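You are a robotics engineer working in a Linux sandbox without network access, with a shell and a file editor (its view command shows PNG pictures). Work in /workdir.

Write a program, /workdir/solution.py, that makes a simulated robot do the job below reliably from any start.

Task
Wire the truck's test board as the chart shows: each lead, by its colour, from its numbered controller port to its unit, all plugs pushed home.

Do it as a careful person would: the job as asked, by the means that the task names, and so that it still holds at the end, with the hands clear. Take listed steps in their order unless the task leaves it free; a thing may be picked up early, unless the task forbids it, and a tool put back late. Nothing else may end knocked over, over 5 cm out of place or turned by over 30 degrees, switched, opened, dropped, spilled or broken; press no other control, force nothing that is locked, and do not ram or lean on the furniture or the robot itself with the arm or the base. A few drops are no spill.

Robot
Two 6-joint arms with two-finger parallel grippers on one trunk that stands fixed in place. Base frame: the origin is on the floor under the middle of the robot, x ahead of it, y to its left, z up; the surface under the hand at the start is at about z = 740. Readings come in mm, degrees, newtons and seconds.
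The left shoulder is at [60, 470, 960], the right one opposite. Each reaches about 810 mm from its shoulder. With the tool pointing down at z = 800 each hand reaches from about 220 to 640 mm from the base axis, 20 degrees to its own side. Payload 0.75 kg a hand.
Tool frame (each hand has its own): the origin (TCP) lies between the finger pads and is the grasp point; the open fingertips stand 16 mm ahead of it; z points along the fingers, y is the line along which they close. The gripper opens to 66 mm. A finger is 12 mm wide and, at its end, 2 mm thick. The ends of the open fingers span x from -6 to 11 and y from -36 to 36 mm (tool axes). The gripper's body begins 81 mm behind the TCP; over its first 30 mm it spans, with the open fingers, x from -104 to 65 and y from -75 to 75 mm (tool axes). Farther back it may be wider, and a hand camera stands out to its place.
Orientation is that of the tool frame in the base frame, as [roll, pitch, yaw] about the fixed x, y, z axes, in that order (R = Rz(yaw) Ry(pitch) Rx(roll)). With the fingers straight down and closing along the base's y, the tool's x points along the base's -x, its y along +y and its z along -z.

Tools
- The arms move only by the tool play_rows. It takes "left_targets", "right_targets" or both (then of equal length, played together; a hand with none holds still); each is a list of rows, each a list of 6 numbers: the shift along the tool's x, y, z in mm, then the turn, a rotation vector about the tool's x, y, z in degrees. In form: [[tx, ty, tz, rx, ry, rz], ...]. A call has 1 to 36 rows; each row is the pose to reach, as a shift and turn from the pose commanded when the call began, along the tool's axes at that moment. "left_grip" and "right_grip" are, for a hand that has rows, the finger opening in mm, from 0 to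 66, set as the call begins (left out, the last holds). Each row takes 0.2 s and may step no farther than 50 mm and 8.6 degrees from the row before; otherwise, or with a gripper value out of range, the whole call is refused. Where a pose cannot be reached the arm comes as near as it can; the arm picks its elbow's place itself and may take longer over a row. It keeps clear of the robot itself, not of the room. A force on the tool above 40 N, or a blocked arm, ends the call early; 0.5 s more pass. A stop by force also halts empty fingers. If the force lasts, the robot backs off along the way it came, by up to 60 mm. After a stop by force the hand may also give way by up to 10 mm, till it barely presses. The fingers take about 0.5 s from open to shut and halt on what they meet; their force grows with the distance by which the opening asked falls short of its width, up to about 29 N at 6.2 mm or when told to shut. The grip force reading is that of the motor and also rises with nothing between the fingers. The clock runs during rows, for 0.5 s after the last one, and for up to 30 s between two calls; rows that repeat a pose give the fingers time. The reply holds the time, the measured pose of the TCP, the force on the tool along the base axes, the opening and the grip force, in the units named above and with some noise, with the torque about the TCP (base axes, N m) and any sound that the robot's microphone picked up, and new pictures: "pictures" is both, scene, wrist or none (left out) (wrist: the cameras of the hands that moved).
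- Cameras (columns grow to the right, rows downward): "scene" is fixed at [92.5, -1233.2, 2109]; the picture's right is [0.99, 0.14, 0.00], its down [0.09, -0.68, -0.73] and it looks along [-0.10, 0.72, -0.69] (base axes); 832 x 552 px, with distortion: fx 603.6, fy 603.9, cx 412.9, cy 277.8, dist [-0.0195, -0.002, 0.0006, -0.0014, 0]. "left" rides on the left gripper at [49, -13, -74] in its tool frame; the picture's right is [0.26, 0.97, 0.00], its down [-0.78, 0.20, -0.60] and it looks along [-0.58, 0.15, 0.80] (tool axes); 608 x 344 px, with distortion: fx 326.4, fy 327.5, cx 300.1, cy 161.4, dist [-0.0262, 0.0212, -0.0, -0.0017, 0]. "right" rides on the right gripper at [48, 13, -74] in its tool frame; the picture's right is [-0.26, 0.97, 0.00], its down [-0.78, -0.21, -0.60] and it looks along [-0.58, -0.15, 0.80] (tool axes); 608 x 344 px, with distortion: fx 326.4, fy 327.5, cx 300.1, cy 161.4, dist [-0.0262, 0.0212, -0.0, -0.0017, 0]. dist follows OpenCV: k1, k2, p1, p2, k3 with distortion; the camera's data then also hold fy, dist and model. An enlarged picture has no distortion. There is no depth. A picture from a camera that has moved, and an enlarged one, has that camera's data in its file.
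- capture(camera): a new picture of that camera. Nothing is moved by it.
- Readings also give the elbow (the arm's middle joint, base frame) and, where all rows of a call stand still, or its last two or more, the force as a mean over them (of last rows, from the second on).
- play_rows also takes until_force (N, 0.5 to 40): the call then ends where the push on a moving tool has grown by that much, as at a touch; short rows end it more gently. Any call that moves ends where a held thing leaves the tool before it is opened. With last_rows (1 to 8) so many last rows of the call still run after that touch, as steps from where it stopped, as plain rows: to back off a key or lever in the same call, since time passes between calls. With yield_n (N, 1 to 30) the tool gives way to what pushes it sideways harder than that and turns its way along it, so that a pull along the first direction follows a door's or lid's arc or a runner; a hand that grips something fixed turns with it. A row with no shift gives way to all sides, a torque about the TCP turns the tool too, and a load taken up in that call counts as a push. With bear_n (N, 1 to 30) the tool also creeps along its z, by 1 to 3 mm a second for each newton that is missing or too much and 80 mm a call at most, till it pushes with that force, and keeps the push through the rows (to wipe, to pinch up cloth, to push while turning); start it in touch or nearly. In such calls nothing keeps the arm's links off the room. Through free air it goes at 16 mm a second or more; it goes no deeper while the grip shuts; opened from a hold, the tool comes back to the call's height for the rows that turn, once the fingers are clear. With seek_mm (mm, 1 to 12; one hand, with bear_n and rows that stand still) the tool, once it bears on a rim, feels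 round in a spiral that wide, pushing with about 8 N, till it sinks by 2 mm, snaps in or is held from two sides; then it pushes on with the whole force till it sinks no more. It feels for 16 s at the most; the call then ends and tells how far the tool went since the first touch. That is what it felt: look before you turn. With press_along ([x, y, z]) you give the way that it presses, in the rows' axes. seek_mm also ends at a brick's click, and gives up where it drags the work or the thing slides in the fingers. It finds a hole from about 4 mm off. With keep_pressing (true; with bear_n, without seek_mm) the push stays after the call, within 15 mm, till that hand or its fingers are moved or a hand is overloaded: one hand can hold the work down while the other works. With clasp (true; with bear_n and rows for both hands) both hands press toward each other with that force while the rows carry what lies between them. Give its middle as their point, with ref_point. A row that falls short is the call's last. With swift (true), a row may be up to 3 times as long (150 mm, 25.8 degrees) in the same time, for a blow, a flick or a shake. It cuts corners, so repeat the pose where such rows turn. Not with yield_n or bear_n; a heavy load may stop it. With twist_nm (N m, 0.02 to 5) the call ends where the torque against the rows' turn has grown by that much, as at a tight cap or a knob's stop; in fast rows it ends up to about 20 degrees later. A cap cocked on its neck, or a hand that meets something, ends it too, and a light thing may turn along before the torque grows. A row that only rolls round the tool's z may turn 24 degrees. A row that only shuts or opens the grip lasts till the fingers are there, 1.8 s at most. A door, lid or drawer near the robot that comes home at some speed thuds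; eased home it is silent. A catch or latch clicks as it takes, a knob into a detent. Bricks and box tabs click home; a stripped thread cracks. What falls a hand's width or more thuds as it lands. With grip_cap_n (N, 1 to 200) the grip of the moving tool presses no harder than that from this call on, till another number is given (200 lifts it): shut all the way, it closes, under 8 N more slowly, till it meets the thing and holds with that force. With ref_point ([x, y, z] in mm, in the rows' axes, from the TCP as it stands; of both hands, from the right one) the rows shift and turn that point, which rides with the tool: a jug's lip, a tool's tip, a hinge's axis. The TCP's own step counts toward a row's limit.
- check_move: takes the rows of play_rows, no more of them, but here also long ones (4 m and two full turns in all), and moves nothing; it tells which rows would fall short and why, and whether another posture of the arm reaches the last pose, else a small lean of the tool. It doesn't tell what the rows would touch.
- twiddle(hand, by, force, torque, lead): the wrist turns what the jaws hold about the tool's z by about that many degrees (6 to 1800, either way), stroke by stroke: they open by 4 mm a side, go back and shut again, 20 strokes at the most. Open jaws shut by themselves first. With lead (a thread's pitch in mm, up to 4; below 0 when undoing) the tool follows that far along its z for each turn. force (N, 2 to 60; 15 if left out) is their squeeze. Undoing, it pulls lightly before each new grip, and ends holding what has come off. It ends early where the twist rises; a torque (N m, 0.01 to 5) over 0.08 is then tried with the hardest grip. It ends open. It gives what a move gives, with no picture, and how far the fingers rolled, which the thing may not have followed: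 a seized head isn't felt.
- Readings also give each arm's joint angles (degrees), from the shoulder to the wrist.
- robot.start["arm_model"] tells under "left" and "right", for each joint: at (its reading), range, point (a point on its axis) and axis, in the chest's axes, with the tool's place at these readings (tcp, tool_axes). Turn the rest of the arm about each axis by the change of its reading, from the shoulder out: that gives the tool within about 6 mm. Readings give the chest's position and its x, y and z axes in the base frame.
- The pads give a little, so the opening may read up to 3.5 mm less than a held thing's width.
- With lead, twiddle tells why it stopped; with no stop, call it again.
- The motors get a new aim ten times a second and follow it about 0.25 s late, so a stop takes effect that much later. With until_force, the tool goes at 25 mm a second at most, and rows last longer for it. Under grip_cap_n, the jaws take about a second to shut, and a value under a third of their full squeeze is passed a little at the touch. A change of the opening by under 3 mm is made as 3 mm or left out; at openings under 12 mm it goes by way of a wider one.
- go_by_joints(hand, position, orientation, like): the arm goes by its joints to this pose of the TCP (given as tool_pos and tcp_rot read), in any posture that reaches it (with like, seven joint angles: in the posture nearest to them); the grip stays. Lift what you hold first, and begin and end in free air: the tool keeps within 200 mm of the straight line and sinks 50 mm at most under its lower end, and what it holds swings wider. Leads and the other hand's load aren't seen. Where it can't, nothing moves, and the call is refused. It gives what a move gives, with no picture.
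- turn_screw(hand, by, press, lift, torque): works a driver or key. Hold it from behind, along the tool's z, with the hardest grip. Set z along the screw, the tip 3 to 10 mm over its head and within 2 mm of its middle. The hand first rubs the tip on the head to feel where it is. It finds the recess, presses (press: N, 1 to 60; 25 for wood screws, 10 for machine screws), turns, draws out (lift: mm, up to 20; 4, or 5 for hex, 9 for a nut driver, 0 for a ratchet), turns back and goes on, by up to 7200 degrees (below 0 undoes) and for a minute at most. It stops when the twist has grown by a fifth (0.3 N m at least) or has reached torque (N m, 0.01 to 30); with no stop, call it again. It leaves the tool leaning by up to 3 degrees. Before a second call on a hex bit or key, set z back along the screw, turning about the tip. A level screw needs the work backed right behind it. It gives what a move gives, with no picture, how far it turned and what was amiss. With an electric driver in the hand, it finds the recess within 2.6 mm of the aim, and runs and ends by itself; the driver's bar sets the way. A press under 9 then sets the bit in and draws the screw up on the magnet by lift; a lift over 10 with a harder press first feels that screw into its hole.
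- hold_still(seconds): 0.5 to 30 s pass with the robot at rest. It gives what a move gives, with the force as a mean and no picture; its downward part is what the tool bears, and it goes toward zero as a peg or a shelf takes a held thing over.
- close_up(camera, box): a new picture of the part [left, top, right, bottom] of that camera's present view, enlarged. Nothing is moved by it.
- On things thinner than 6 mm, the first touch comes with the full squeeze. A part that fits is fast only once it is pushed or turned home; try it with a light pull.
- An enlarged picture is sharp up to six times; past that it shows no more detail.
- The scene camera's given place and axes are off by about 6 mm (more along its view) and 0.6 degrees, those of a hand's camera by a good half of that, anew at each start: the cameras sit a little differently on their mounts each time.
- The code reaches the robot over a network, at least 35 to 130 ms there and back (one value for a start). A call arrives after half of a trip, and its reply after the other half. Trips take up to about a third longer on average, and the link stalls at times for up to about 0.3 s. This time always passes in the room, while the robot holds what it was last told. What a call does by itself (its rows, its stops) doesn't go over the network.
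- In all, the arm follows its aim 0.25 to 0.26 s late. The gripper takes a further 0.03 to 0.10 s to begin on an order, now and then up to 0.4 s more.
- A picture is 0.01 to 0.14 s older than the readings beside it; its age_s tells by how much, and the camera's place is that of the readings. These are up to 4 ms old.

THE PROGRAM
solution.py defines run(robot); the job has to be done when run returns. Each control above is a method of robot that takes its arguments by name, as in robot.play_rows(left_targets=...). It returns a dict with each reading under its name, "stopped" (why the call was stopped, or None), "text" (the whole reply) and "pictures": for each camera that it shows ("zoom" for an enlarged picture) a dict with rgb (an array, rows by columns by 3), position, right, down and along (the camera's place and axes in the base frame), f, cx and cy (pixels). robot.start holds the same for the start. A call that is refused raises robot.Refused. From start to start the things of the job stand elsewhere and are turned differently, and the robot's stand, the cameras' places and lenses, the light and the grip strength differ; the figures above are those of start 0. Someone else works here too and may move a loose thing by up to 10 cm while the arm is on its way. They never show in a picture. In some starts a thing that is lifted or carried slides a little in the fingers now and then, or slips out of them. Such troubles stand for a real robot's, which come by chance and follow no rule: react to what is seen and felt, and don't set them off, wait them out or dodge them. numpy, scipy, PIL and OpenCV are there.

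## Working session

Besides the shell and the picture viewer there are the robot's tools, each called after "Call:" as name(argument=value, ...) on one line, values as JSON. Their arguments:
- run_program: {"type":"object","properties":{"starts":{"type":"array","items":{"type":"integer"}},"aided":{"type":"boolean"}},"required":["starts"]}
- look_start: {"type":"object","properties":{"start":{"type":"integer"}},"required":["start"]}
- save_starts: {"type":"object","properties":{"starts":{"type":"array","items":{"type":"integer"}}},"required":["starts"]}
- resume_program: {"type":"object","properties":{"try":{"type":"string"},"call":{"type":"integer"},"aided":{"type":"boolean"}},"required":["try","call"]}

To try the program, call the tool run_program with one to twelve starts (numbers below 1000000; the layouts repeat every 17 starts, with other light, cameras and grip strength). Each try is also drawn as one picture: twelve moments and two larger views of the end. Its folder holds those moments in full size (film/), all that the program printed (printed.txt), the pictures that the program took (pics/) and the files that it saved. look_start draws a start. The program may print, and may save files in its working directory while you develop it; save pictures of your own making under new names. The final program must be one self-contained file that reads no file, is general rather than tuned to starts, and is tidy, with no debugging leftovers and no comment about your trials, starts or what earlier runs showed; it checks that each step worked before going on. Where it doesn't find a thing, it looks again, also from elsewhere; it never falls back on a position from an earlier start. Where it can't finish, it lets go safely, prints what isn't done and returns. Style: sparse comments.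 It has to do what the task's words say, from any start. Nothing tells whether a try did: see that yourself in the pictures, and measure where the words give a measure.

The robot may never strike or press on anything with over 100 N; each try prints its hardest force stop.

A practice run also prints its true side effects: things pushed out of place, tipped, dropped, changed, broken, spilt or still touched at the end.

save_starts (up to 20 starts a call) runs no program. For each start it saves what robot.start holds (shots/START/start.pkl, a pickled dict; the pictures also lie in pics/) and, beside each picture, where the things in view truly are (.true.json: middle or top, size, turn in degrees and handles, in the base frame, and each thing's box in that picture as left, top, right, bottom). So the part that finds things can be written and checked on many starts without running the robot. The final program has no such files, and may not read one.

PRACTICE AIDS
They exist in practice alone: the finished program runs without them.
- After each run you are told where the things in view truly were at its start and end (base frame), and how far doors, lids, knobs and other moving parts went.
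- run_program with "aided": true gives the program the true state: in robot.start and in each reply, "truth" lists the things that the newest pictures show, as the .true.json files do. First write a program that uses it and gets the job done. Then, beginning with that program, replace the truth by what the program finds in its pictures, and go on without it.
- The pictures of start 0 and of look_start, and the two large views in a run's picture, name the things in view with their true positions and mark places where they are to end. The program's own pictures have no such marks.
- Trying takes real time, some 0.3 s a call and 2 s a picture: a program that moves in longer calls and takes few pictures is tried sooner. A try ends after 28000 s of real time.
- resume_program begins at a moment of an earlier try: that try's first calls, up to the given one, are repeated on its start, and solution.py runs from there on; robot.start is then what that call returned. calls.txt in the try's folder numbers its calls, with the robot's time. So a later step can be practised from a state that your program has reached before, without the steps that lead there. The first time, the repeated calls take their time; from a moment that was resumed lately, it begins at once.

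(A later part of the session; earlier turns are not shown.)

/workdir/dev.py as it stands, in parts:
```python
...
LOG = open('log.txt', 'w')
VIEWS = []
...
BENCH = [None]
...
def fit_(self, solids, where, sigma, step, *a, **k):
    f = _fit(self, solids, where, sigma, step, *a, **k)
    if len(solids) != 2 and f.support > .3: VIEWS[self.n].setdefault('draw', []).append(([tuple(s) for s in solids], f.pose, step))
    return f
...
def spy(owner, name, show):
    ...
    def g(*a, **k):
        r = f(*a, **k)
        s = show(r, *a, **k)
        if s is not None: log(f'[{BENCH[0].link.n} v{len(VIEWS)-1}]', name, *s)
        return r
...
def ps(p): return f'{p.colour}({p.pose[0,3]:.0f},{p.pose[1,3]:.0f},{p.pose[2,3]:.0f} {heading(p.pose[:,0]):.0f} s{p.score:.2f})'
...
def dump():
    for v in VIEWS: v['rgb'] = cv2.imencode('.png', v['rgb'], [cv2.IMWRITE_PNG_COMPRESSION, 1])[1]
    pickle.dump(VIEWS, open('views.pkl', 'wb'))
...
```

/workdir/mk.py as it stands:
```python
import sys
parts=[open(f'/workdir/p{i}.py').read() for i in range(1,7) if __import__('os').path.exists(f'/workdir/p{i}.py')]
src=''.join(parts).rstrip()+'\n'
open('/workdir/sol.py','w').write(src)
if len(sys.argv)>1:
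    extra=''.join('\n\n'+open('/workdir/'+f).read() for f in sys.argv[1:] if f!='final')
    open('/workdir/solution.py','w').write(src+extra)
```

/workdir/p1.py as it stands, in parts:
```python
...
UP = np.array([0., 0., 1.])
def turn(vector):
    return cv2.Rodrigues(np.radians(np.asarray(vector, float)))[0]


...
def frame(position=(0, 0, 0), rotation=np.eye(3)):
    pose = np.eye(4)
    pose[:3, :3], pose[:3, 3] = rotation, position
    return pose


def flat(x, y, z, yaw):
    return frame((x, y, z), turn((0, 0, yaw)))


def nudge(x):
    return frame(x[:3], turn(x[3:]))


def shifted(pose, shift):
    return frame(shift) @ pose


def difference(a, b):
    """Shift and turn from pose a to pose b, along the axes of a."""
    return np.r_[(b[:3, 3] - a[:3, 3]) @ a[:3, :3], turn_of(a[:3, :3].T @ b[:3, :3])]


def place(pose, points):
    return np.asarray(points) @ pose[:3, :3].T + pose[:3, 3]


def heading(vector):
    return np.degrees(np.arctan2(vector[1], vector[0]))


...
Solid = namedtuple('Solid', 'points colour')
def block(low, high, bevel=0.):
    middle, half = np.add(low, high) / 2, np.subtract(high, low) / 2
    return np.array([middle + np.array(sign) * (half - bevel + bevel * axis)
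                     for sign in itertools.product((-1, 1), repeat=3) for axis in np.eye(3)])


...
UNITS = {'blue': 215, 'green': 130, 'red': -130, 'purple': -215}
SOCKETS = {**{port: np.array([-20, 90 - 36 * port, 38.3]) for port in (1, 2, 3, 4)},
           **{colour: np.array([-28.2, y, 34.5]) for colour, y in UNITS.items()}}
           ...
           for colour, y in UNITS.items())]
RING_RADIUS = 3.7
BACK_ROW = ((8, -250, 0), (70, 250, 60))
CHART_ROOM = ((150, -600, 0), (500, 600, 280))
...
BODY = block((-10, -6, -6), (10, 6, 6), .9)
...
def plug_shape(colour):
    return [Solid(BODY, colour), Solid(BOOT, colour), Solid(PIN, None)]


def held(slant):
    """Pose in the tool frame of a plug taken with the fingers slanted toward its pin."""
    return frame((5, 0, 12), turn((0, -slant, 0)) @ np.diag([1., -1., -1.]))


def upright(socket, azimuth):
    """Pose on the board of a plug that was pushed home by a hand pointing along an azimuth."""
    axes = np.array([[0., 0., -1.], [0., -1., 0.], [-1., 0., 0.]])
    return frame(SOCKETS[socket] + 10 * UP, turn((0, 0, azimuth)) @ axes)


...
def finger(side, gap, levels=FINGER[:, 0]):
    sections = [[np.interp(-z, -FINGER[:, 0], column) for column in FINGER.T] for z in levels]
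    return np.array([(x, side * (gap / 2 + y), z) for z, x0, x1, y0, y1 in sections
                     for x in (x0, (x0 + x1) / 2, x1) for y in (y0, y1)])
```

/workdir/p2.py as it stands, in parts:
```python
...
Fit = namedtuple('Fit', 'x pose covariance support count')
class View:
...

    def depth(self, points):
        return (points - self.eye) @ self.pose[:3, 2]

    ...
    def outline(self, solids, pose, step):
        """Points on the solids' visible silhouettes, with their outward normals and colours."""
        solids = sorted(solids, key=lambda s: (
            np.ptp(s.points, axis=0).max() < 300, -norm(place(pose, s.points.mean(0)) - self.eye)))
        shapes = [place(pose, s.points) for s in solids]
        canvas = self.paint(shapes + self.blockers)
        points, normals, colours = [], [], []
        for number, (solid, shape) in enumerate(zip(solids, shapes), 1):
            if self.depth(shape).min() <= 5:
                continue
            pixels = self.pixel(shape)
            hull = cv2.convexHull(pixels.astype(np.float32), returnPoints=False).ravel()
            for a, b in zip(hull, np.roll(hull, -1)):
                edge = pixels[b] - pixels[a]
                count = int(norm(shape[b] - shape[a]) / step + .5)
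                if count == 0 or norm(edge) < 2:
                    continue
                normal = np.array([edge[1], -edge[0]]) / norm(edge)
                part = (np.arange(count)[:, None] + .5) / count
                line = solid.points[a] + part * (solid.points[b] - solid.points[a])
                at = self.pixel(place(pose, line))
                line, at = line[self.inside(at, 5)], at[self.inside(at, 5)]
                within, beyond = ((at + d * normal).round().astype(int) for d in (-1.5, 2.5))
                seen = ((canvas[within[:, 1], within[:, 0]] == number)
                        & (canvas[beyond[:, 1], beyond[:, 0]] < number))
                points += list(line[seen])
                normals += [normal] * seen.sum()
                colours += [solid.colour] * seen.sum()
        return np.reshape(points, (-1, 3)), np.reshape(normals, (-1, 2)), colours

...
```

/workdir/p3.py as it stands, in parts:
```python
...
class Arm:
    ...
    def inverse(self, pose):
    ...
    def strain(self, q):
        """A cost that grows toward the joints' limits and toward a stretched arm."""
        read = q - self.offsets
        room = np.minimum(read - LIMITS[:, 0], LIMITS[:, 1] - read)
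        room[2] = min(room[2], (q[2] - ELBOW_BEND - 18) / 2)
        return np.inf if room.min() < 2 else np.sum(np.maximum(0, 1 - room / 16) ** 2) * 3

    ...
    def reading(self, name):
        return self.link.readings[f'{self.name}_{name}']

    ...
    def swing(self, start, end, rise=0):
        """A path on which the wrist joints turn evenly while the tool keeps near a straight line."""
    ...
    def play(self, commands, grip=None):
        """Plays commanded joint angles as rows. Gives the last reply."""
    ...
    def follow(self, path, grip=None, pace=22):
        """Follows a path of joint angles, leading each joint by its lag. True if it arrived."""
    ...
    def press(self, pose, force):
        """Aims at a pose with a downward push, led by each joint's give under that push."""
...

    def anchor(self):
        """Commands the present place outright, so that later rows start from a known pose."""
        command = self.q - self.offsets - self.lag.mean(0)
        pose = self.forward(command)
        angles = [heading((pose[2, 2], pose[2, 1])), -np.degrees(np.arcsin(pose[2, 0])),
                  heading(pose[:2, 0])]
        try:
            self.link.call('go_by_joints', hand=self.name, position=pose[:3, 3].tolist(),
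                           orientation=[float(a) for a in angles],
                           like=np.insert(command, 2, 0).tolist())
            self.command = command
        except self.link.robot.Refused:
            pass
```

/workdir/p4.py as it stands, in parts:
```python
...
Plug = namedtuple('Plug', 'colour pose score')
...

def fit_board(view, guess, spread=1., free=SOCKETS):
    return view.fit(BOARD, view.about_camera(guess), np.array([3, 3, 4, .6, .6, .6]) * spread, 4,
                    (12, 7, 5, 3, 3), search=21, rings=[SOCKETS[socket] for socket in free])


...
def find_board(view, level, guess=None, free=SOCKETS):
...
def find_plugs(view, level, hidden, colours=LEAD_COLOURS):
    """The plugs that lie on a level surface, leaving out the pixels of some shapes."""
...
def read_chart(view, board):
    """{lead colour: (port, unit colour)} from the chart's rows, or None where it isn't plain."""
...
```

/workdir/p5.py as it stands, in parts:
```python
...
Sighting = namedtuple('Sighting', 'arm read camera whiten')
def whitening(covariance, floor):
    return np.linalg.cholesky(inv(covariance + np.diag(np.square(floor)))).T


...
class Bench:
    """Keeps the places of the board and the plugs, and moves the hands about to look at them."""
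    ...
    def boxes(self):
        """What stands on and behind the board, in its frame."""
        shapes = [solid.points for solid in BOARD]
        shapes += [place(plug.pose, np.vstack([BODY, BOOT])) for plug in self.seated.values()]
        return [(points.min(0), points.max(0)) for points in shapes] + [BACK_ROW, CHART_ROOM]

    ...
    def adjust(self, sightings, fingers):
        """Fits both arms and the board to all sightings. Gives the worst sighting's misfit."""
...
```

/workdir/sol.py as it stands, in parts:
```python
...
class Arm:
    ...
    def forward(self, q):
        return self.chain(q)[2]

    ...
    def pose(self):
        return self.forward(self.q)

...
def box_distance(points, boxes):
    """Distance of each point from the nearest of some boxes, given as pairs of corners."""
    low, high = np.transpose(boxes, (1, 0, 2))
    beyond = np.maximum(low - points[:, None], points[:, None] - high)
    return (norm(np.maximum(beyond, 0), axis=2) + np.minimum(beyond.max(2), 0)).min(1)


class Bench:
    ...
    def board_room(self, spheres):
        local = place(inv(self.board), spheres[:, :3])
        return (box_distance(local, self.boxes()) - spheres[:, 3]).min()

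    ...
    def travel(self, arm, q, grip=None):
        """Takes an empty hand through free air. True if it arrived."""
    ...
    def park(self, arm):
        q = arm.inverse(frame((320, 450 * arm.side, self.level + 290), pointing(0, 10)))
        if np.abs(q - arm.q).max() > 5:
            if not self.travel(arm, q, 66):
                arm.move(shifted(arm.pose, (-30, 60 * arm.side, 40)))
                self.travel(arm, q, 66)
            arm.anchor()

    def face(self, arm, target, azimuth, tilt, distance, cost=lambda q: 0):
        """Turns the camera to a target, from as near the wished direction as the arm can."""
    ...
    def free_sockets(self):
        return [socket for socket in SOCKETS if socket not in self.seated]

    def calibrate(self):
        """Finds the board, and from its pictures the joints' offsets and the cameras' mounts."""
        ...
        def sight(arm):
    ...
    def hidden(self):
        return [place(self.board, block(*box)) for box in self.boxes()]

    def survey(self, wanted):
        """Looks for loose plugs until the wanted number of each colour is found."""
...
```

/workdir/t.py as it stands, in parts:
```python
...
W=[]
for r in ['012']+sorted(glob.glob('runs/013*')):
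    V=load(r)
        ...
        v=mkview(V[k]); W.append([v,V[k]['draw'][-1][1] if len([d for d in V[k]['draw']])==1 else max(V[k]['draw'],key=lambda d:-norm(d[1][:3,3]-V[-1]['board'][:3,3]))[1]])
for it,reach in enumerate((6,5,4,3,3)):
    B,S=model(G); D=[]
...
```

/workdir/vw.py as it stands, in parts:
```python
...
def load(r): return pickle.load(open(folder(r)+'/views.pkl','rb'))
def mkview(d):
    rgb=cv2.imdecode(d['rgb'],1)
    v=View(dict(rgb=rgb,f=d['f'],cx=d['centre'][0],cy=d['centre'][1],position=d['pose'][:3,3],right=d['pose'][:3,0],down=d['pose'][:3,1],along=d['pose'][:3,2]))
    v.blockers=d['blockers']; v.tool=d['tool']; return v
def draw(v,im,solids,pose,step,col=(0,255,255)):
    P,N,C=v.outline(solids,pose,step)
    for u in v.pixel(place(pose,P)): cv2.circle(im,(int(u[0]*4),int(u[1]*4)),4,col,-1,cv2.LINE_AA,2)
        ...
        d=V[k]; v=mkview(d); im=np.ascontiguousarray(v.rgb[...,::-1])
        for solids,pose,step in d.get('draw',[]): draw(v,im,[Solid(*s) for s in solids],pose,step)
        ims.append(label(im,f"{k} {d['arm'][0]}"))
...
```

View /workdir/v/a.png

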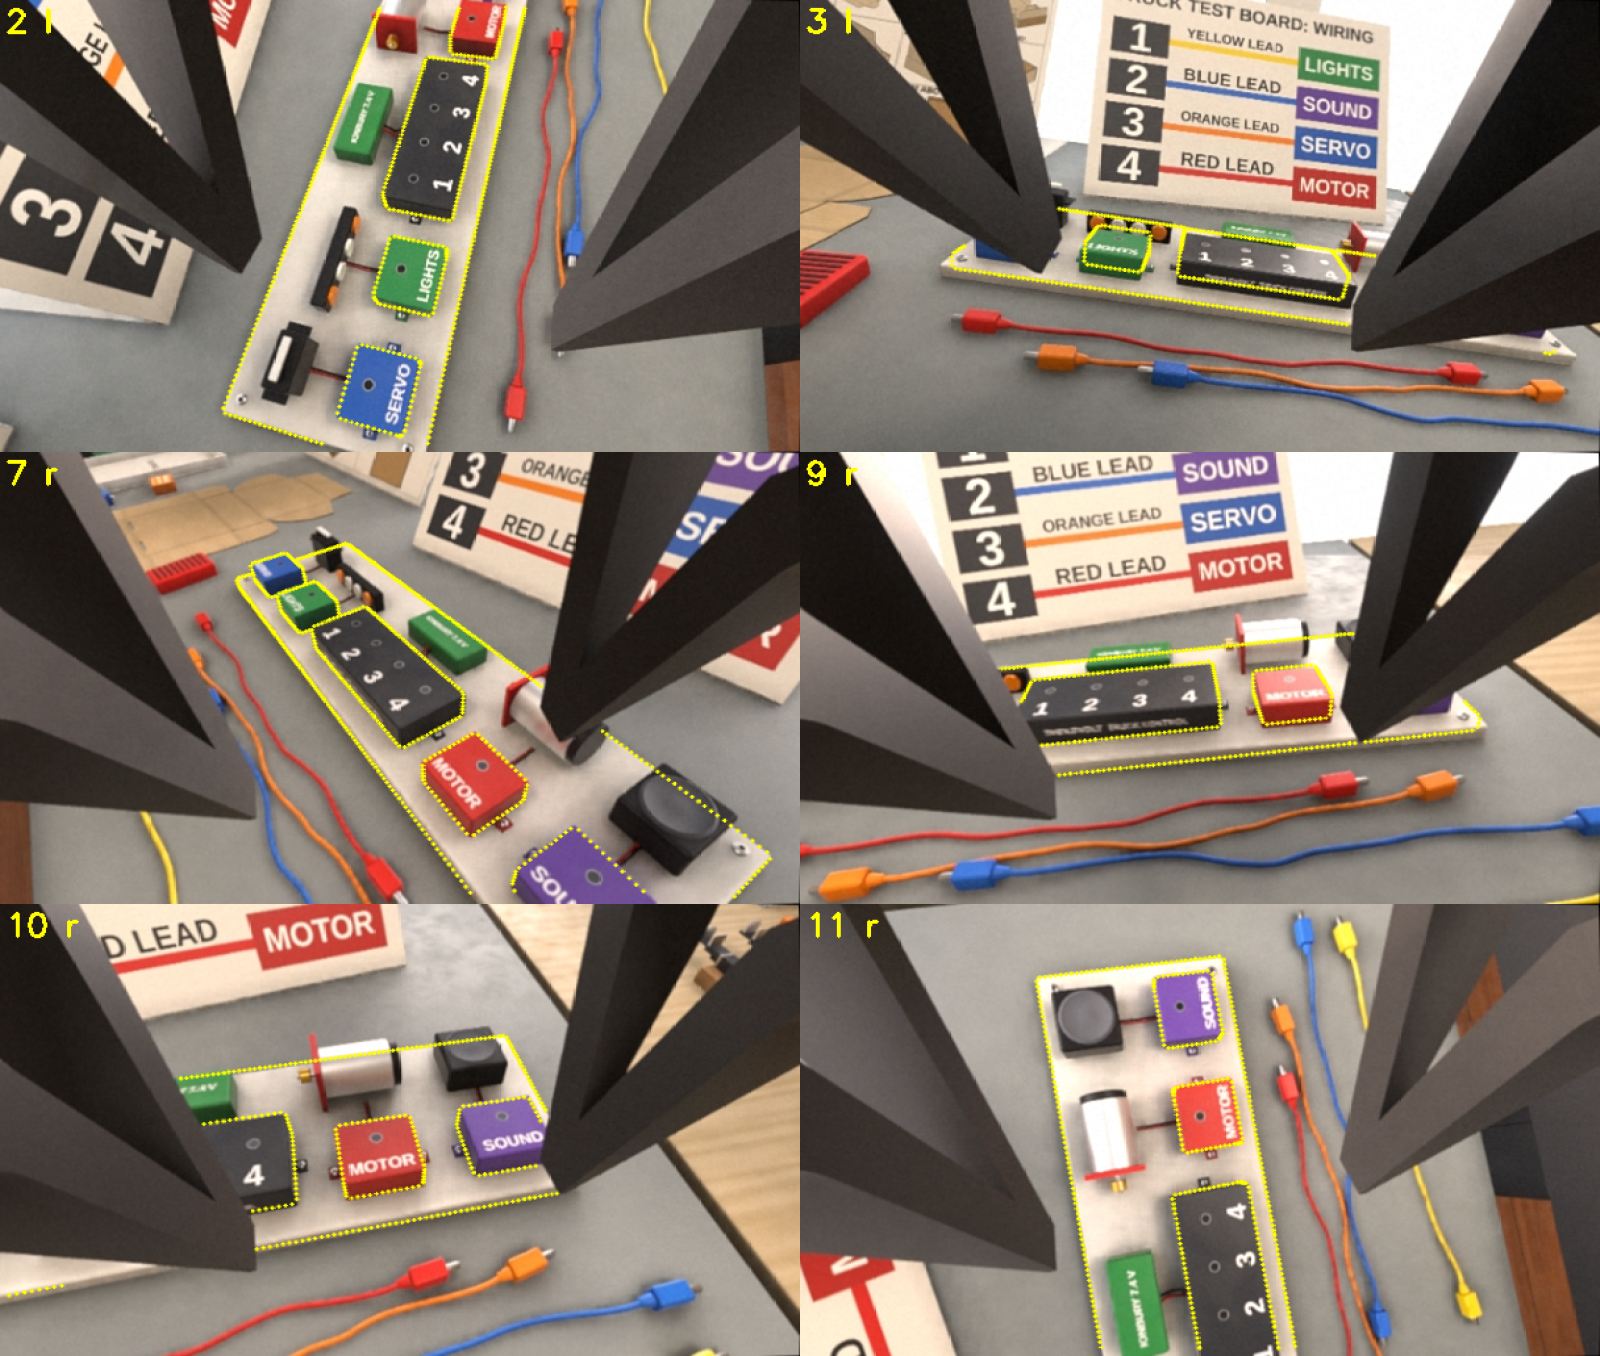

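```bash
cd /workdir && python - <<'E'
s=open('t.py').read()
i=s.index("for r in ['012']"); j=s.index("for it,reach")
s=s[:i]+"""for r in sorted(glob.glob('runs/013*')):
    V=load(r); S=pickle.load(open(r+'/sight.pkl','rb'))[0]
    for k in (0,1,2,4,5,6,7,8,10,11):
        v=mkview(V[k]); W.append([v,v.pose@inv(S[k][2])])
"""+s[j:]
s=s.replace("(6,5,4,3,3)","(9,8,6,5,4,3,3)")
open('t.py','w').write(s)
E
python t.py && cp t.py old/board_ba.py
```

```text
0.307 {'zb': 13.0, 'zc': 36.9, 'zu': 34.6, 'cx0': -56.4, 'cx1': 2.0, 'cy': 74.8, 'ux0': -59.3, 'ux1': -14.9, 'uy': 25.3, 'u1': 130.0, 'u2': 215.0, 'px': -20.0, 'sx': -29.9, 'bx0': 24.0, 'bx1': 56.8, 'by0': -36.7, 'by1': 36.5, 'bz': 30.4, 'sx0': 16.7, 'sx1': 60.4, 'sy0': -237.1, 'sy1': -192.7, 'sz': 35.7, 'bev': 1.0}
0.282 {'zb': 13.0, 'zc': 36.9, 'zu': 34.7, 'cx0': -56.4, 'cx1': 2.0, 'cy': 74.7, 'ux0': -59.3, 'ux1': -14.9, 'uy': 25.3, 'u1': 130.0, 'u2': 215.0, 'px': -20.0, 'sx': -29.9, 'bx0': 23.9, 'bx1': 56.9, 'by0': -36.6, 'by1': 36.6, 'bz': 30.8, 'sx0': 16.6, 'sx1': 60.5, 'sy0': -237.1, 'sy1': -192.7, 'sz': 35.8, 'bev': 1.0}
0.262 {'zb': 13.0, 'zc': 36.9, 'zu': 34.7, 'cx0': -56.4, 'cx1': 1.9, 'cy': 74.7, 'ux0': -59.3, 'ux1': -15.0, 'uy': 25.4, 'u1': 130.0, 'u2': 215.0, 'px': -20.0, 'sx': -29.9, 'bx0': 23.9, 'bx1': 56.9, 'by0': -36.6, 'by1': 36.5, 'bz': 31.0, 'sx0': 16.6, 'sx1': 60.5, 'sy0': -237.2, 'sy1': -192.7, 'sz': 35.8, 'bev': 1.0}
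0.25 {'zb': 13.0, 'zc': 36.9, 'zu': 34.8, 'cx0': -56.5, 'cx1': 1.9, 'cy': 74.7, 'ux0': -59.3, 'ux1': -15.0, 'uy': 25.4, 'u1': 130.1, 'u2': 215.0, 'px': -20.0, 'sx': -29.9, 'bx0': 23.9, 'bx1': 56.8, 'by0': -36.7, 'by1': 36.6, 'bz': 31.0, 'sx0': 16.6, 'sx1': 60.5, 'sy0': -237.2, 'sy1': -192.7, 'sz': 35.8, 'bev': 1.0}
0.242 {'zb': 13.0, 'zc': 36.9, 'zu': 34.8, 'cx0': -56.5, 'cx1': 1.8, 'cy': 74.7, 'ux0': -59.4, 'ux1': -15.1, 'uy': 25.4, 'u1': 130.1, 'u2': 215.0, 'px': -20.0, 'sx': -29.9, 'bx0': 23.8, 'bx1': 56.8, 'by0': -36.7, 'by1': 36.6, 'bz': 31.1, 'sx0': 16.6, 'sx1': 60.5, 'sy0': -237.2, 'sy1': -192.7, 'sz': 35.8, 'bev': 1.0}
0.226 {'zb': 13.0, 'zc': 36.8, 'zu': 34.8, 'cx0': -56.5, 'cx1': 1.7, 'cy': 74.7, 'ux0': -59.4, 'ux1': -15.1, 'uy': 25.4, 'u1': 130.1, 'u2': 215.0, 'px': -20.0, 'sx': -29.9, 'bx0': 23.8, 'bx1': 56.8, 'by0': -36.7, 'by1': 36.6, 'bz': 31.1, 'sx0': 16.6, 'sx1': 60.4, 'sy0': -237.2, 'sy1': -192.7, 'sz': 35.8, 'bev': 1.0}
0.224 {'zb': 13.0, 'zc': 36.8, 'zu': 34.8, 'cx0': -56.5, 'cx1': 1.7, 'cy': 74.7, 'ux0': -59.4, 'ux1': -15.1, 'uy': 25.4, 'u1': 130.1, 'u2': 215.0, 'px': -20.0, 'sx': -29.9, 'bx0': 23.8, 'bx1': 56.7, 'by0': -36.7, 'by1': 36.6, 'bz': 31.1, 'sx0': 16.6, 'sx1': 60.4, 'sy0': -237.2, 'sy1': -192.7, 'sz': 35.8, 'bev': 1.0}
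```

```bash
cd /workdir && python - <<'E'
s=open('p1.py').read()
i=s.index("SOCKETS = {"); j=s.index("RING_RADIUS")
s=s[:i]+"""SOCKETS = {**{port: np.array([-20, 90 - 36 * port, 36.1]) for port in (1, 2, 3, 4)},
           **{colour: np.array([-30, y, 34.1]) for colour, y in UNITS.items()}}
BOARD = [Solid(block((-56.5, -74.7, 12.3), (1.7, 74.7, 36.1), 1), 'dark'),
         Solid(block((23.8, -36.6, 12.3), (56.7, 36.6, 30.4), 1), 'green'),
         Solid(block((16.6, -237.2, 12.3), (60.4, -192.7, 35.1), 1), 'dark'),
         *(Solid(block((-59.4, y - 25.4, 12.3), (-15.1, y + 25.4, 34.1), 1), colour)
           for colour, y in UNITS.items())]
PLATE = ((-75, -260, 0), (75, 260, 12.3))
"""+s[j:]
open('p1.py','w').write(s)
s=open('p2.py').read()
s=s.replace("""        solids = sorted(solids, key=lambda s: (
            np.ptp(s.points, axis=0).max() < 300, -norm(place(pose, s.points.mean(0)) - self.eye)))
""","""        solids = sorted(solids, key=lambda s: -norm(place(pose, s.points.mean(0)) - self.eye))
""")
open('p2.py','w').write(s)
s=open('p5.py').read()
s=s.replace("+ [BACK_ROW, CHART_ROOM]","+ [PLATE, BACK_ROW, CHART_ROOM]")
open('p5.py','w').write(s)
s=open('p4.py').read()
s=s.replace("np.array([3, 3, 4, .6, .6, .6]) * spread, 4,","np.array([3, 3, 4, .6, .6, .6]) * spread, 3,")
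open('p4.py','w').write(s)
E
python mk.py; cat > cal.py <<'E'
from vw import *
class Fake:
    def __init__(s): s.start=pickle.load(open('/workdir/shots/0/start.pkl','rb'))
b=Bench(Fake()); A={a.name:a for a in b.arms}; ALL=[]
for d in sorted(glob.glob('runs/013*')):
    S0,F=pickle.load(open(d+'/sight.pkl','rb')); V=load(d); S=[]; sup=[]
    for k,w in enumerate(V):
        v=mkview(w)
        if k>=12 and (k<len(V)-4): continue
        f=find_board(v,740,None if k in (0,6) else w['board'])
        sup.append(f and f'{f.support:.2f}/{f.count}')
        if f: S.append(Sighting(A[w['arm']],w['q']-w['offsets'],inv(f.pose)@v.pose,whitening(4*f.covariance,[.6]*3+[.12]*3)))
    F={A[n]:Fit(x,None,C,1,1) for n,(x,C) in F.items()}
    print(d,b.adjust(S,F),b.board[:3,3],*sup)
    ALL.append(([(s.arm.name,*s[1:]) for s in S],{a.name:(f.x,f.covariance) for a,f in F.items()}))
    if d[-1] in '27':
      for a,read,cam,w in S:
        T=a.forward(read+a.offsets)@a.mount; e=difference(b.board@cam,T); R=T[:3,:3]
        print(a.name[0],read.round(),R@e[:3],R@e[3:],round(norm(w@e)/6**.5,1))
pickle.dump(ALL,open('old/sights.pkl','wb'))
E
python cal.py
```

```text
runs/013_start11 1.4958208640395803 [554.25 -10.39 738.87] 0.88/494 0.86/468 0.88/456 0.79/177 0.78/167 0.92/368 0.89/491 0.88/465 0.94/456 0.79/193 0.85/239 0.92/361 0.95/94 None 0.97/174 0.99/74
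runs/013_start14 0.9230094674004725 [515.96  -7.06 738.45] 0.90/518 0.89/461 0.91/384 0.87/238 0.82/173 0.92/298 0.92/521 0.89/473 0.91/452 0.89/228 0.94/267 0.93/393 0.96/134 0.96/288 0.88/65 0.94/351
runs/013_start2 1.0912469058985306 [500.38  29.32 738.8 ] 0.91/475 0.88/468 0.93/398 0.78/209 0.81/190 0.90/286 0.89/496 0.89/477 0.94/458 0.82/227 0.84/239 0.94/365 0.88/119 0.94/322 0.92/102 0.94/366
l [ 42.  -3. 103.   4.  68. -19.] [-1.08  0.33 -2.29] [-0.12 -0.29 -0.03] 0.5
l [ 31.   6. 106.  13.  61. -40.] [-0.59  0.56 -0.54] [-0.1  -0.17  0.07] 0.5
l [ 35.  25.  67.  -7.  99. -53.] [-2.37 -0.19 -0.45] [ 0.03 -0.45  0.05] 0.4
l [ 79.   7. 119. -34.  51.  94.] [-2.12 -1.43 -5.72] [ 0.3  -1.04  0.15] 1.0
l [43. 18. 89.  5. 75. 43.] [-1.36 -0.8  -1.05] [ 0.14 -0.32  0.01] 0.3
l [ 22.  32.  58.  39.  80. 109.] [ 9.87 -3.91 -1.29] [ 0.48  1.64 -0.02] 1.1
r [ 43.  -1. 104.   3.  68. -18.] [-1.72 -0.07 -1.51] [-0.03 -0.31  0.03] 0.4
r [ 43.  14.  96.   4.  61. -29.] [-1.09 -0.29 -1.23] [ 0.02 -0.29 -0.  ] 0.4
r [ 45.  34.  54. -13. 103. -47.] [-1.08 -0.62 -0.47] [ 0.11 -0.25 -0.13] 0.5
r [ 74.  24.  89. -22.  60.  72.] [-0.86 -0.25 -2.13] [ 0.03 -0.33  0.06] 0.4
r [54. 27. 77. -2. 76. 53.] [-1.   -1.18 -0.04] [ 0.2  -0.12  0.18] 0.4
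r [ 34.  38.  49.  28.  75. 119.] [ 4.84  3.11 -0.14] [-0.5   0.76  0.13] 0.8
l [ 30.   7.  88.  27.  76. 120.] [-5.42  3.01  1.36] [-0.49 -0.95 -0.27] 0.8
l [ 55.  18.  76.  -3. 102. -31.] [-3.08 -0.76 -0.79] [ 0.24 -0.37  0.06] 0.6
r [ 34.   7.  87.  20.  73. 119.] [2.62 2.62 3.92] [-0.32  0.44 -0.09] 0.6
r [ 59.  17.  78. -10.  98. -32.] [0.16 1.36 0.47] [-0.18  0.08 -0.11] 0.4
runs/013_start5 0.9692634842322738 [562.15 -58.52 738.53] 0.87/471 0.87/458 0.85/478 0.91/204 0.78/162 0.90/302 0.87/471 0.87/465 0.95/460 0.83/194 0.82/215 0.88/343 None 0.97/189 0.84/104 0.88/255
runs/013_start7 1.274192225782181 [528.01  82.25 739.08] 0.89/455 0.88/461 0.97/385 0.78/191 0.77/163 0.93/304 0.91/470 0.87/473 0.93/492 0.81/226 0.87/237 0.90/331 0.87/189 0.92/274 0.91/67 0.88/251
l [ 43.  -3. 103.   3.  68. -18.] [ 0.53  0.33 -0.45] [-0.11  0.04  0.  ] 0.3
l [ 27.   5. 109.   4.  59. -48.] [-0.29  0.21  0.03] [ 0.02 -0.06  0.12] 0.4
l [ 40.  30.  61. -24. 106. -54.] [-2.11 -1.03 -0.02] [ 0.2  -0.41  0.  ] 0.4
l [ 63.   9. 113. -26.  49.  65.] [-4.45  0.2   0.61] [ 0.06 -0.32 -0.04] 1.3
l [41. 15. 97. -4. 69. 38.] [ 0.46 -1.66  2.31] [0.23 0.37 0.19] 0.6
l [ 20.  31.  62.  30.  78. 103.] [ 8.8  -3.   -0.38] [ 0.46  1.44 -0.19] 1.1
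r [ 42.  -1. 103.   3.  68. -19.] [-1.61 -0.1   0.46] [-0.03 -0.11 -0.09] 0.4
r [ 44.  24.  82.   7.  63. -26.] [-0.63  0.1  -0.1 ] [-0.06 -0.08 -0.13] 0.4
r [ 39.  36.  53.  -2.  91. -50.] [-0.33 -2.18 -3.7 ] [ 0.61 -0.3   0.07] 1.2
r [ 70.  36.  71. -17.  63.  68.] [-1.32  0.01 -3.36] [-0.05 -0.65 -0.08] 0.7
r [53. 43. 50.  2. 85. 54.] [-0.56 -1.73  0.41] [ 0.25 -0.    0.27] 0.5
r [ 39.  41.  54.  17.  51. 155.] [-1.15  1.71  0.6 ] [-0.24 -0.34  0.12] 0.7
l [ 33.  11.  84.  19.  75. 117.] [-4.62 -2.37 -1.63] [ 0.41 -0.84 -0.13] 0.6
l [ 57.  18.  77. -12.  99. -35.] [-1.85 -1.43 -0.57] [ 0.21 -0.25  0.12] 0.4
r [ 33.   9.  85.  24.  70. 121.] [1.59 3.2  2.43] [-0.4   0.27  0.09] 0.5
r [ 56.  18.  77.  -6.  95. -32.] [-0.83  0.64 -0.3 ] [-0.14 -0.1  -0.15] 0.4
```

```bash
cd /workdir && python - <<'E'
s=open('p2.py').read()
s=s.replace("""    def depth(self, points):""","""    def displace(self, motion):
        self.pose = motion @ self.pose
        self.blockers = [place(motion, points) for points in self.blockers]

    def depth(self, points):""")
open('p2.py','w').write(s)
s=open('p3.py').read()
s=s.replace("""    def anchor(self):""","""    def relax(self):
        command = self.q - self.offsets - self.lag.mean(0)
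        self.play(list(np.linspace(self.command, command, 4)[1:]))

    def anchor(self):""")
open('p3.py','w').write(s)
s=open('p1.py').read()
s=s.replace("frame((5, 0, 12), turn","frame((5, 0, 13), turn")
open('p1.py','w').write(s)
E
cat > p6.py <<'E'
# ---------------------------------------------------------------- the job

Move = namedtuple('Move', 'cost arm plug slant socket azimuth')
SLANTS = {28: 0, 22: .6, 34: .6}  # slant of the fingers to the plug: its cost
OPEN = 26
SLACK_REACH = 255  # how far from its socket the free plug of a lead comes to lie


class Job(Bench):

    def __init__(self, robot):
        super().__init__(robot)
        self.wiring = {}

    def open_sockets(self, colour):
        return [socket for socket in self.wiring[colour] if socket not in self.seated]

    # ---- choosing the next move

    def cables_near(self, plug, reach):
        """Whether another lead lies where the fingers would close on a plug."""
        points = np.vstack([p for colour, p in self.cables.items() if colour != plug.colour])
        local = np.abs(place(inv(plug.pose), points))
        return np.sum((local[:, 0] < 12) & (local[:, 1] < reach)) > 1

    def grasp_cost(self, arm, plug, hold):
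        tool = plug.pose @ inv(hold)
        q = arm.inverse(tool)
        cost = arm.strain(q) + arm.strain(arm.inverse(shifted(tool, 100 * UP)))
        if cost == np.inf:
            return cost
        spheres = arm.spheres(q, OPEN)
        room = self.board_room(spheres)
        for other in self.loose:
            if other is not plug and norm(other.pose[:3, 3] - plug.pose[:3, 3]) > 5:
                local = place(inv(other.pose), spheres[:, :3])
                apart = box_distance(local, [((-18, -6, -6), (20, 6, 6))]) - spheres[:, 3]
                cost += 6 * (apart.min() < 2)
        if room < 2:
            return np.inf
        return cost + 2 * max(0, 1 - room / 20) + 1.5 * self.cables_near(plug, OPEN / 2 + 3)

    def insertion(self, arm, socket, hold):
        """The cost and azimuth of the best way for an arm to push a plug into a socket."""
        options = [(np.inf, 0)]
        for azimuth in range(-48, 49, 12):
            home = self.board @ upright(socket, azimuth)
            q = arm.inverse(home @ inv(hold))
            cost = arm.strain(q) + arm.strain(arm.inverse(self.lead_in(home) @ inv(hold)))
            if cost < np.inf:
                spheres = arm.spheres(q, 20)
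                room = self.board_room(spheres[spheres[:, 2] > home[2, 3] - 2])
                if room > 3 and self.board_room(spheres) > 0:
                    options.append((cost + abs(azimuth + 10 * arm.side) / 40, azimuth))
        return min(options)

    @staticmethod
    def lead_in(home):
        return home @ frame((-38, 0, 65))

    def trailing(self, plug, socket):
        """Where a lead's free plug will lie once its other plug is in a socket."""
        anchor = place(self.board, SOCKETS[socket])
        away = (plug.pose[:3, 3] - anchor)[:2]
        if norm(away) < SLACK_REACH:
            return plug
        spot = anchor[:2] + away * SLACK_REACH / norm(away)
        return plug._replace(pose=flat(*spot, self.level + 6, heading(away)))

    def moves(self, plug, sockets, insertions):
        for arm, (slant, cost), socket in itertools.product(self.arms, SLANTS.items(), sockets):
            if (arm, slant, socket) not in insertions:
                insertions[arm, slant, socket] = self.insertion(arm, socket, held(slant))
            pushing, azimuth = insertions[arm, slant, socket]
            if pushing < np.inf:
                cost += pushing + self.grasp_cost(arm, plug, held(slant))
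                if cost < np.inf:
                    yield Move(cost, arm, plug, slant, socket, azimuth)

    def plan(self):
        """The possible moves, best first."""
        insertions, options = {}, []
        for plug in self.loose:
            sockets = self.open_sockets(plug.colour)
            mates = [other for other in self.loose if other.colour == plug.colour and other is not plug]
            for move in self.moves(plug, sockets, insertions):
                if len(sockets) == 1:
                    options.append(move._replace(cost=move.cost - 20))
                    continue
                later = 15
                for mate in mates:
                    mate = self.trailing(mate, move.socket)
                    rest = [socket for socket in sockets if socket != move.socket]
                    later = min([12] + [m.cost for m in self.moves(mate, rest, insertions)])
                    x, y, _ = place(inv(self.board), mate.pose[:3, 3])
                    later += 4 * np.clip((x + 125) / 35, 0, 2)
                    later -= place(inv(self.board), plug.pose[:3, 3] / 2 + mates[0].pose[:3, 3] / 2)[0] / 30
                options.append(move._replace(cost=move.cost + later))
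        return sorted(options, key=lambda move: move.cost)

    # ---- taking a plug

    def close_look(self, arm, plug):
        """The plug's pose from the hand's camera above it, or None if it isn't there."""
        view = arm.view(plug.pose[:3, 3], 1.6)
        found = find_plugs(view, self.level, self.hidden(), [plug.colour])
        found = [other for other in found if norm(other.pose[:3, 3] - plug.pose[:3, 3]) < 30]
        if not found:
            return None
        rough = max(found, key=lambda other: other.score).pose
        fit = view.fit(plug_shape(plug.colour), lambda x: rough @ nudge(x), (3, 3, 2, 1, 3, 5), 1, (6, 4, 3))
        return plug._replace(pose=flat(*fit.pose[:3, 3], heading(fit.pose[:, 0])))

    def in_hand(self, arm, colour, expected):
        """The pose of the held plug in the tool frame, or None if the fingers are empty."""
        if arm.gap < 7:
            return None
        view = arm.view(place(arm.pose, expected[:3, 3]), 1.8)
        view.blockers = [place(view.tool, finger(-arm.side, arm.gap))]
        fits = [view.fit(plug_shape(colour), lambda x: view.tool @ expected @ frame((along, 0, 0)) @ nudge(x),
                         (4, .7, 3, 1, 6, 1), 1, (12, 7, 4, 3), search=24) for along in (0, -7, 7)]
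        best = max(fits, key=lambda fit: fit.count)
        return inv(view.tool) @ best.pose if best.support > .4 else None

    def rise(self, arm, grip=None):
        """Lifts the hand into free air."""
        pose = arm.pose
        for inward in (0, .1, .25):
            shift = (arm.shoulder - pose[:3, 3]) * inward
            shift[2] = max(0, self.level + 190 - pose[2, 3])
            if arm.move(shifted(pose, shift), grip):
                return

    def take(self, arm, plug, hold):
        """Picks a plug up. Gives its pose in the tool frame, or None with the hand in free air."""
        self.park(self.other(arm))
        tool = plug.pose @ inv(hold)
        if not any(self.travel(arm, q, 66) for q in (arm.inverse(shifted(tool, UP * h)) for h in (170, 135, 100))
                   if arm.strain(q) < np.inf):
            return None
        for height, gap in ((60, 44), (28, OPEN + 6)):
            if plug and arm.move(shifted(plug.pose @ inv(hold), height * UP), gap):
                plug = self.close_look(arm, plug)
        grip = None
        if plug and self.grasp_cost(arm, plug, hold) < np.inf:
            tool = shifted(plug.pose @ inv(hold), 3 * UP * self.cables_near(plug, OPEN / 2 + 3))
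            arm.move(shifted(tool, 12 * UP), OPEN, pace=8)
            arm.move(tool, pace=5)
            arm.grip(0)
            if 8.5 < arm.gap < 13.5:
                arm.move(shifted(arm.pose, 12 * UP), pace=8)
                grip = self.in_hand(arm, plug.colour, hold)
            if grip is not None and self.well_held(grip):
                return grip
            arm.move(tool, pace=8)
            arm.grip(OPEN)
        self.rise(arm)
        return None

    @staticmethod
    def well_held(grip):
        x, _, z = grip[:3, 3]
        return 2 < x < 11 and 7 < z < 19 and 16 < heading(grip[::2, 0]) < 45

    # ---- plugging in

    def carry(self, arm, pose):
        """Lifts a held plug and swings it to a tool pose."""
        arm.move(shifted(arm.pose, UP * max(5, self.level + 95 - arm.pose[2, 3])))
        for rise in (15, 45, 80):
            path = arm.swing(arm.q, arm.inverse(pose), rise)
            if all(self.board_room(spheres) > 12 and (spheres[:, 2] - spheres[:, 3]).min() > self.level + 20
                   for spheres in (arm.spheres(q, 12) for q in path[1:])):
                return arm.follow(path, pace=18)
        return False

    def watch(self, holder, socket, azimuth):
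        """Brings the other hand's camera to a clear side view of a socket."""
        arm, target = self.other(holder), place(self.board, SOCKETS[socket] + 10 * UP)
        spheres = holder.spheres(holder.q, 12)
        spheres = spheres[norm(spheres[:, :3] - target, axis=1) > 45]

        def blocked(q):
            ray = np.linspace(target, (arm.forward(q) @ arm.mount)[:3, 3], 30)[2:]
            past = (norm(ray[:, None] - spheres[:, :3], axis=2) - spheres[:, 3]).min()
            past = min(past, self.board_room(np.c_[ray, np.zeros(len(ray))]))
            return max(0, 16 - past) / 2

        return self.face(arm, target, heading(self.board[:, 0]) + azimuth - 75 * arm.side, 10, 340, blocked)

    def side_view(self, arm, socket, blockers=()):
        """An enlarged picture of a socket, its camera's pose set by the board that it shows."""
        target = place(self.board, SOCKETS[socket] + 12 * UP)
        view = arm.view(target, min(5, norm(target - (arm.pose @ arm.mount)[:3, 3]) / 115))
        own, view.blockers = view.blockers, view.blockers + list(blockers)
        fit = fit_board(view, self.board, .6, self.free_sockets(), search=36)
        if fit.support < .4:
            return None
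        view.blockers = own
        view.displace(self.board @ inv(fit.pose))
        return view

    def sight_plug(self, holder, colour, grip, socket, height_known=False):
        """Corrects the held plug's pose in the tool frame by the other hand's picture, or gives None."""
        tool = holder.pose
        fingers = [place(tool, finger(side, holder.gap)) for side in (1, -1)]
        view = self.side_view(self.other(holder), socket, fingers + [place(tool @ grip, BODY)])
        if view is None:
            return None
        view.blockers.append(min(fingers, key=lambda points: norm(points.mean(0) - view.eye)))
        fit = view.fit(plug_shape(colour), lambda x: frame(x[:3]) @ tool @ grip @ frame(rotation=turn(x[3:])),
                       (2.5, 2.5, .3 if height_known else 1.5, 1.5, 4, 1.5), 1, (7, 5, 3, 3), search=30)
        return inv(tool) @ fit.pose if fit.support > .45 else None

    def seat_gap(self, arm, plug, socket):
        """How far a plug stands above home, from an arm's camera; None if it isn't seen there."""
        home = self.board @ plug.pose
        view = self.side_view(arm, socket, [place(home, BODY)])
        if view is None:
            return None
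        fits = [view.fit(plug_shape(plug.colour)[:2], lambda x: shifted(home, gap * UP) @ nudge(x),
                         (3, .4, .4, 15, 2, 2), 1, (8, 5, 3, 3)) for gap in (0, 3, 6)]
        best = max(fits, key=lambda fit: fit.count)
        return best.pose[2, 3] - home[2, 3] if best.support > .45 else None

    def enter(self, arm, colour, grip, socket, azimuth):
        """Lowers the pin into the socket. Gives the plug's pose in the tool frame, or None."""
        home = self.board @ upright(socket, azimuth)

        def tool(height):
            return shifted(home, height * UP) @ inv(grip)

        def height():
            return (arm.pose @ grip)[2, 3] - home[2, 3]

        on_rim = False
        for attempt in range(8):
            seen = self.sight_plug(arm, colour, grip, socket, on_rim)
            before, grip = grip, grip if seen is None else seen
            probe = np.zeros(3)
            if attempt > 1 and norm(difference(before, grip)[:3]) < 1.5:
                probe = turn((0, 0, 120 * attempt + 60 * (attempt > 4))) @ (3, 0, 0)
            if on_rim:
                arm.move(shifted(arm.pose, 11 * UP), pace=6)
            arm.move(shifted(tool(17), probe), pace=4)
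            arm.move(shifted(tool(12), probe), pace=3)
            arm.press(shifted(tool(3), probe), 3)
            if arm.gap < 7:
                return None
            if height() < 6.8:
                return grip
            grip = inv(arm.pose) @ shifted(arm.pose @ grip, (10 - height()) * UP)
            on_rim = True
        return None

    def push(self, arm, home, grip):
        """Pushes ever harder until the plug snaps in or the fingers have gone too far."""
        start = arm.pose @ grip
        goal = frame((*start[:2, 3], min(home[2, 3], start[2, 3] - 2)), home[:3, :3]) @ inv(grip)
        snapped = False
        for force in range(6, 31, 3):
            reply = arm.press(goal, force)
            snapped = any(sound in reply['text'] for sound in ('snap', 'click'))
            if snapped or reply['stopped'] or arm.pose[2, 3] < goal[2, 3] - 3.5:
                break
        arm.relax()
        return snapped

    def let_go(self, arm, home):
        """Opens the fingers and draws them back from a standing plug."""
        arm.grip(22)
        arm.move(shifted(arm.pose, home[:3, 2] * 12 + 4 * UP), pace=6)
        arm.move(shifted(arm.pose, home[:3, 2] * 48 + 22 * UP), pace=14)

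    def wire(self, move):
        """Takes one plug to its socket and pushes it home."""
        arm, colour, socket = move.arm, move.plug.colour, move.socket
        grip = self.take(arm, move.plug, held(move.slant))
        if grip is None:
            return False
        cost, azimuth = self.insertion(arm, socket, grip)
        home = self.board @ upright(socket, azimuth)
        if cost < np.inf and self.carry(arm, self.lead_in(home) @ inv(grip)):
            arm.move(shifted(home, 24 * UP) @ inv(grip), pace=12)
            self.watch(arm, socket, azimuth)
            grip = self.enter(arm, colour, grip, socket, azimuth)
            if grip is not None:
                self.push(arm, home, grip)
                self.let_go(arm, home)
                plug = Plug(colour, upright(socket, azimuth), 1)
                self.seated[socket] = plug
                self.seat_gap(self.other(arm), plug, socket)
                self.park(self.other(arm))
                self.rise(arm)
                return True
        raise RuntimeError('stuck')

    def work(self):
        if not any(self.calibrate() for _ in range(2)):
            return
        self.wiring = self.read_chart() or {}
        for _ in range(12):
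            wanted = {colour: len(self.open_sockets(colour)) for colour in self.wiring}
            if not any(wanted.values()):
                break
            self.survey(wanted)
            moves = self.plan()
            if not moves:
                break
            self.wire(moves[0])
        for arm in self.arms:
            self.park(arm)


def run(robot):
    Job(robot).work()
E
python - <<'E'
s=open('/workdir/p4.py').read()
s=s.replace("def fit_board(view, guess, spread=1., free=SOCKETS):","def fit_board(view, guess, spread, free, search=21):").replace("search=21, rings","search=search, rings")
open('/workdir/p4.py','w').write(s)
s=open('/workdir/dev.py').read()
s=s.replace("if len(solids) != 2 and f.support > .3","if solids[0].colour != 'dark' or len(solids) > 2")
s=s.replace("VIEWS[self.n].setdefault('draw', []).append(([tuple(s) for s in solids], f.pose, step))","VIEWS[self.n].setdefault('draw', []).append(([tuple(s) for s in solids], VIEWS[self.n]['pose'] @ inv(self.pose) @ f.pose, step, f.support, f.count, f.x))")
open('/workdir/dev.py','w').write(s)
s=open('/workdir/vw.py').read()
s=s.replace("for solids,pose,step in d.get('draw',[]): draw(v,im,[Solid(*s) for s in solids],pose,step)","""D=d.get('draw',[]); B=[x for x in D if len(x[0])>3]; P=[x for x in D if len(x[0])<=3]
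        if d['f']>400 and P: P=[P[-1]] if len(P)!=3 else [max(P,key=lambda x:x[4])]
        for solids,pose,step,*_ in sorted(B,key=lambda x:-x[4])[:1]+P: draw(v,im,[Solid(*s) for s in solids],pose,step,(0,255,255) if len(solids)>3 else (0,255,0))""")
open('/workdir/vw.py','w').write(s)
E
cat > dev2.py <<'E'
def gs(g): return ['none'] if g is None else [g[:3, 3], 'slant', round(heading(g[::2, 0]), 1)]
def true_plug(s, colour, near):
    T = [t for t in (s.link.truth or []) if t['name'] == colour + ' plug']
    if not T: return ''
    t = min(T, key=lambda t: norm(np.array(t['centre']) - near)); return f"true {t['centre']} tilt {t['tilt']}"
def true_board(s):
    T = [t for t in (s.link.truth or []) if t['name'] == 'test board']
    if T: s.tb = flat(*T[0]['centre'][:2], 740, T[0]['yaw'] + 90)
    return getattr(s, 'tb', None)
def last(s):
    d = VIEWS[-1].get('draw', [])
    return ' '.join(f'{x[3]:.2f}/{x[4]}' for x in d[-4:])
spy(Job, 'plan', lambda r, s: [f'{m.cost:.1f} {m.arm.name[0]} {ps(m.plug)} {m.slant} ->{m.socket} az{m.azimuth};' for m in r[:2]] + [len(r)])
spy(Job, 'close_look', lambda r, s, a, p: [r and ps(r), last(s), true_plug(s, p.colour, p.pose[:3, 3])])
spy(Job, 'in_hand', lambda r, s, a, c, e: gs(r) + ['gap', a.gap, last(s)])
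spy(Job, 'take', lambda r, s, a, p, h: [r is not None])
spy(Job, 'carry', lambda r, s, a, p: [r, a.q.round()])
spy(Job, 'watch', lambda r, s, a, *k: [r, s.other(a).q.round()])
spy(Job, 'sight_plug', lambda r, s, a, c, g, k, *h, **kw: ['none', last(s)] if r is None else ['d', (a.pose @ r - a.pose @ g)[:3, 3], difference(g, r)[3:], 'tip', place(inv(s.board) @ a.pose @ r, (20, 0, 0)) - SOCKETS[k], last(s), true_plug(s, c, a.pose[:3, 3])])
spy(Job, 'seat_gap', lambda r, s, a, p, k: [r and round(r, 1), last(s), true_plug(s, p.colour, place(s.board, SOCKETS[k]))])
spy(Job, 'enter', lambda r, s, a, c, g, k, az: ['none'] if r is None else ['tip', place(inv(s.board) @ a.pose @ r, (20, 0, 0)) - SOCKETS[k]])
spy(Job, 'push', lambda r, *a: [r])
spy(Arm, 'press', lambda r, a, p, f: [f, 'err', (a.pose - p)[:3, 3], 'F', r.get(a.name + '_mean force'), a.gap])
spy(Arm, 'move', lambda r, a, p, *k, **kw: [r, a.name[0], p[:3, 3].round(), 'err', (a.pose - p)[:3, 3].round(1)])
spy(Arm, 'grip', lambda r, a, g: [g, a.gap, a.reading('grasp_force')])
_run = run
def run(robot):
    try:
        _run(robot)
    except Exception:
        traceback.print_exc(file=LOG); print('crash')
    finally:
        dump(); LOG.flush()
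        print(len(BENCH[0].seated), 'seated')
E
python mk.py dev.py dev2.py && python -c "import sol"
```

```text
(no output)
```

Call:
run_program(starts=[0], aided=true)

```text
start 0: the program ran to its end; ended at 203 s after 101 calls; force stops 0; side effects: tw red lead a is still touched; picture: runs/014_start0/film.png
truly, at the start (base frame, mm): orange lead middle [363.0, 22.0, 743.0]; orange plug middle [376.0, 194.0, 746.0], turned -84.0 degrees; orange plug middle [351.0, -150.0, 746.0], turned -107.0 degrees; yellow lead middle [277.0, 9.0, 743.0]; yellow plug middle [273.0, 182.0, 746.0], turned -79.0 degrees; yellow plug middle [279.0, -163.0, 746.0], turned -108.0 degrees; red lead middle [428.0, 51.0, 743.0]; red plug middle [444.0, 224.0, 746.0], turned -70.0 degrees; red plug middle [411.0, -120.0, 746.0], turned -125.0 degrees; blue lead middle [378.0, -67.0, 743.0]; blue plug middle [408.0, 103.0, 746.0], turned -67.0 degrees; blue plug middle [338.0, -234.0, 746.0], turned -127.0 degrees; test board middle [572.0, -1.0, 768.0], turned -95.0 degrees; printed battery cover middle [430.0, 360.0, 749.0], turned -85.0 degrees
truly, at the end (base frame, mm): orange lead middle [363.0, 22.0, 743.0]; orange plug middle [376.0, 194.0, 746.0], turned -84.0 degrees; orange plug middle [351.0, -150.0, 746.0], turned -107.0 degrees; yellow lead middle [277.0, 9.0, 743.0]; yellow plug middle [273.0, 182.0, 746.0], turned -79.0 degrees; yellow plug middle [279.0, -163.0, 746.0], turned -108.0 degrees; red lead middle [513.0, -139.0, 796.0]; red plug middle [554.0, -52.0, 796.0], turned -29.0 degrees; red plug middle [384.0, -182.0, 746.0], turned 180.0 degrees; blue lead middle [378.0, -67.0, 743.0]; blue plug middle [408.0, 103.0,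 746.0], turned -67.0 degrees; blue plug middle [338.0, -234.0, 746.0], turned -127.0 degrees; test board middle [572.0, -1.0, 768.0], turned -95.0 degrees; wiring chart middle [832.0, 9.0, 873.0], turned -84.0 degrees; printed battery cover middle [430.0, 360.0, 749.0], turned -85.0 degrees; leaf spring middle [630.0, -474.0, 767.0], turned -90.0 degrees
truly, parts that move: spares box right front ear turns from 90 (shut) to 0 (open) degrees: -0 at the start, -0 to -0 on the way, -0 at the end; spares box right side turns from 90 (shut) to 0 (open) degrees: -0 at the start, -0 to -0 on the way, -0 at the end; spares box right back ear turns from 90 (shut) to 0 (open) degrees: 0 at the start, 0 to 0 on the way, 0 at the end; spares box right lid wing turns from 90 (shut) to 0 (open) degrees: 0 at the start, 0 to 0 on the way, 0 at the end; spares box back wall turns from 90 (shut) to 0 (open) degrees: -0 at the start, -0 to -0 on the way, -0 at the end; spares box inner wall turns from 90 (shut) to 0 (open) degrees: -0 at the start, -0 to -0 on the way, -0 at the end; spares box front wall turns from 90 (shut) to 0 (open) degrees: -0 at the start, -0 to -0 on the way, -0 at the end; spares box left front ear turns from 90 (shut) to 0 (open) degrees: -0 at the start, -0 to -0 on the way, -0 at the end
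crash
0 seated
```

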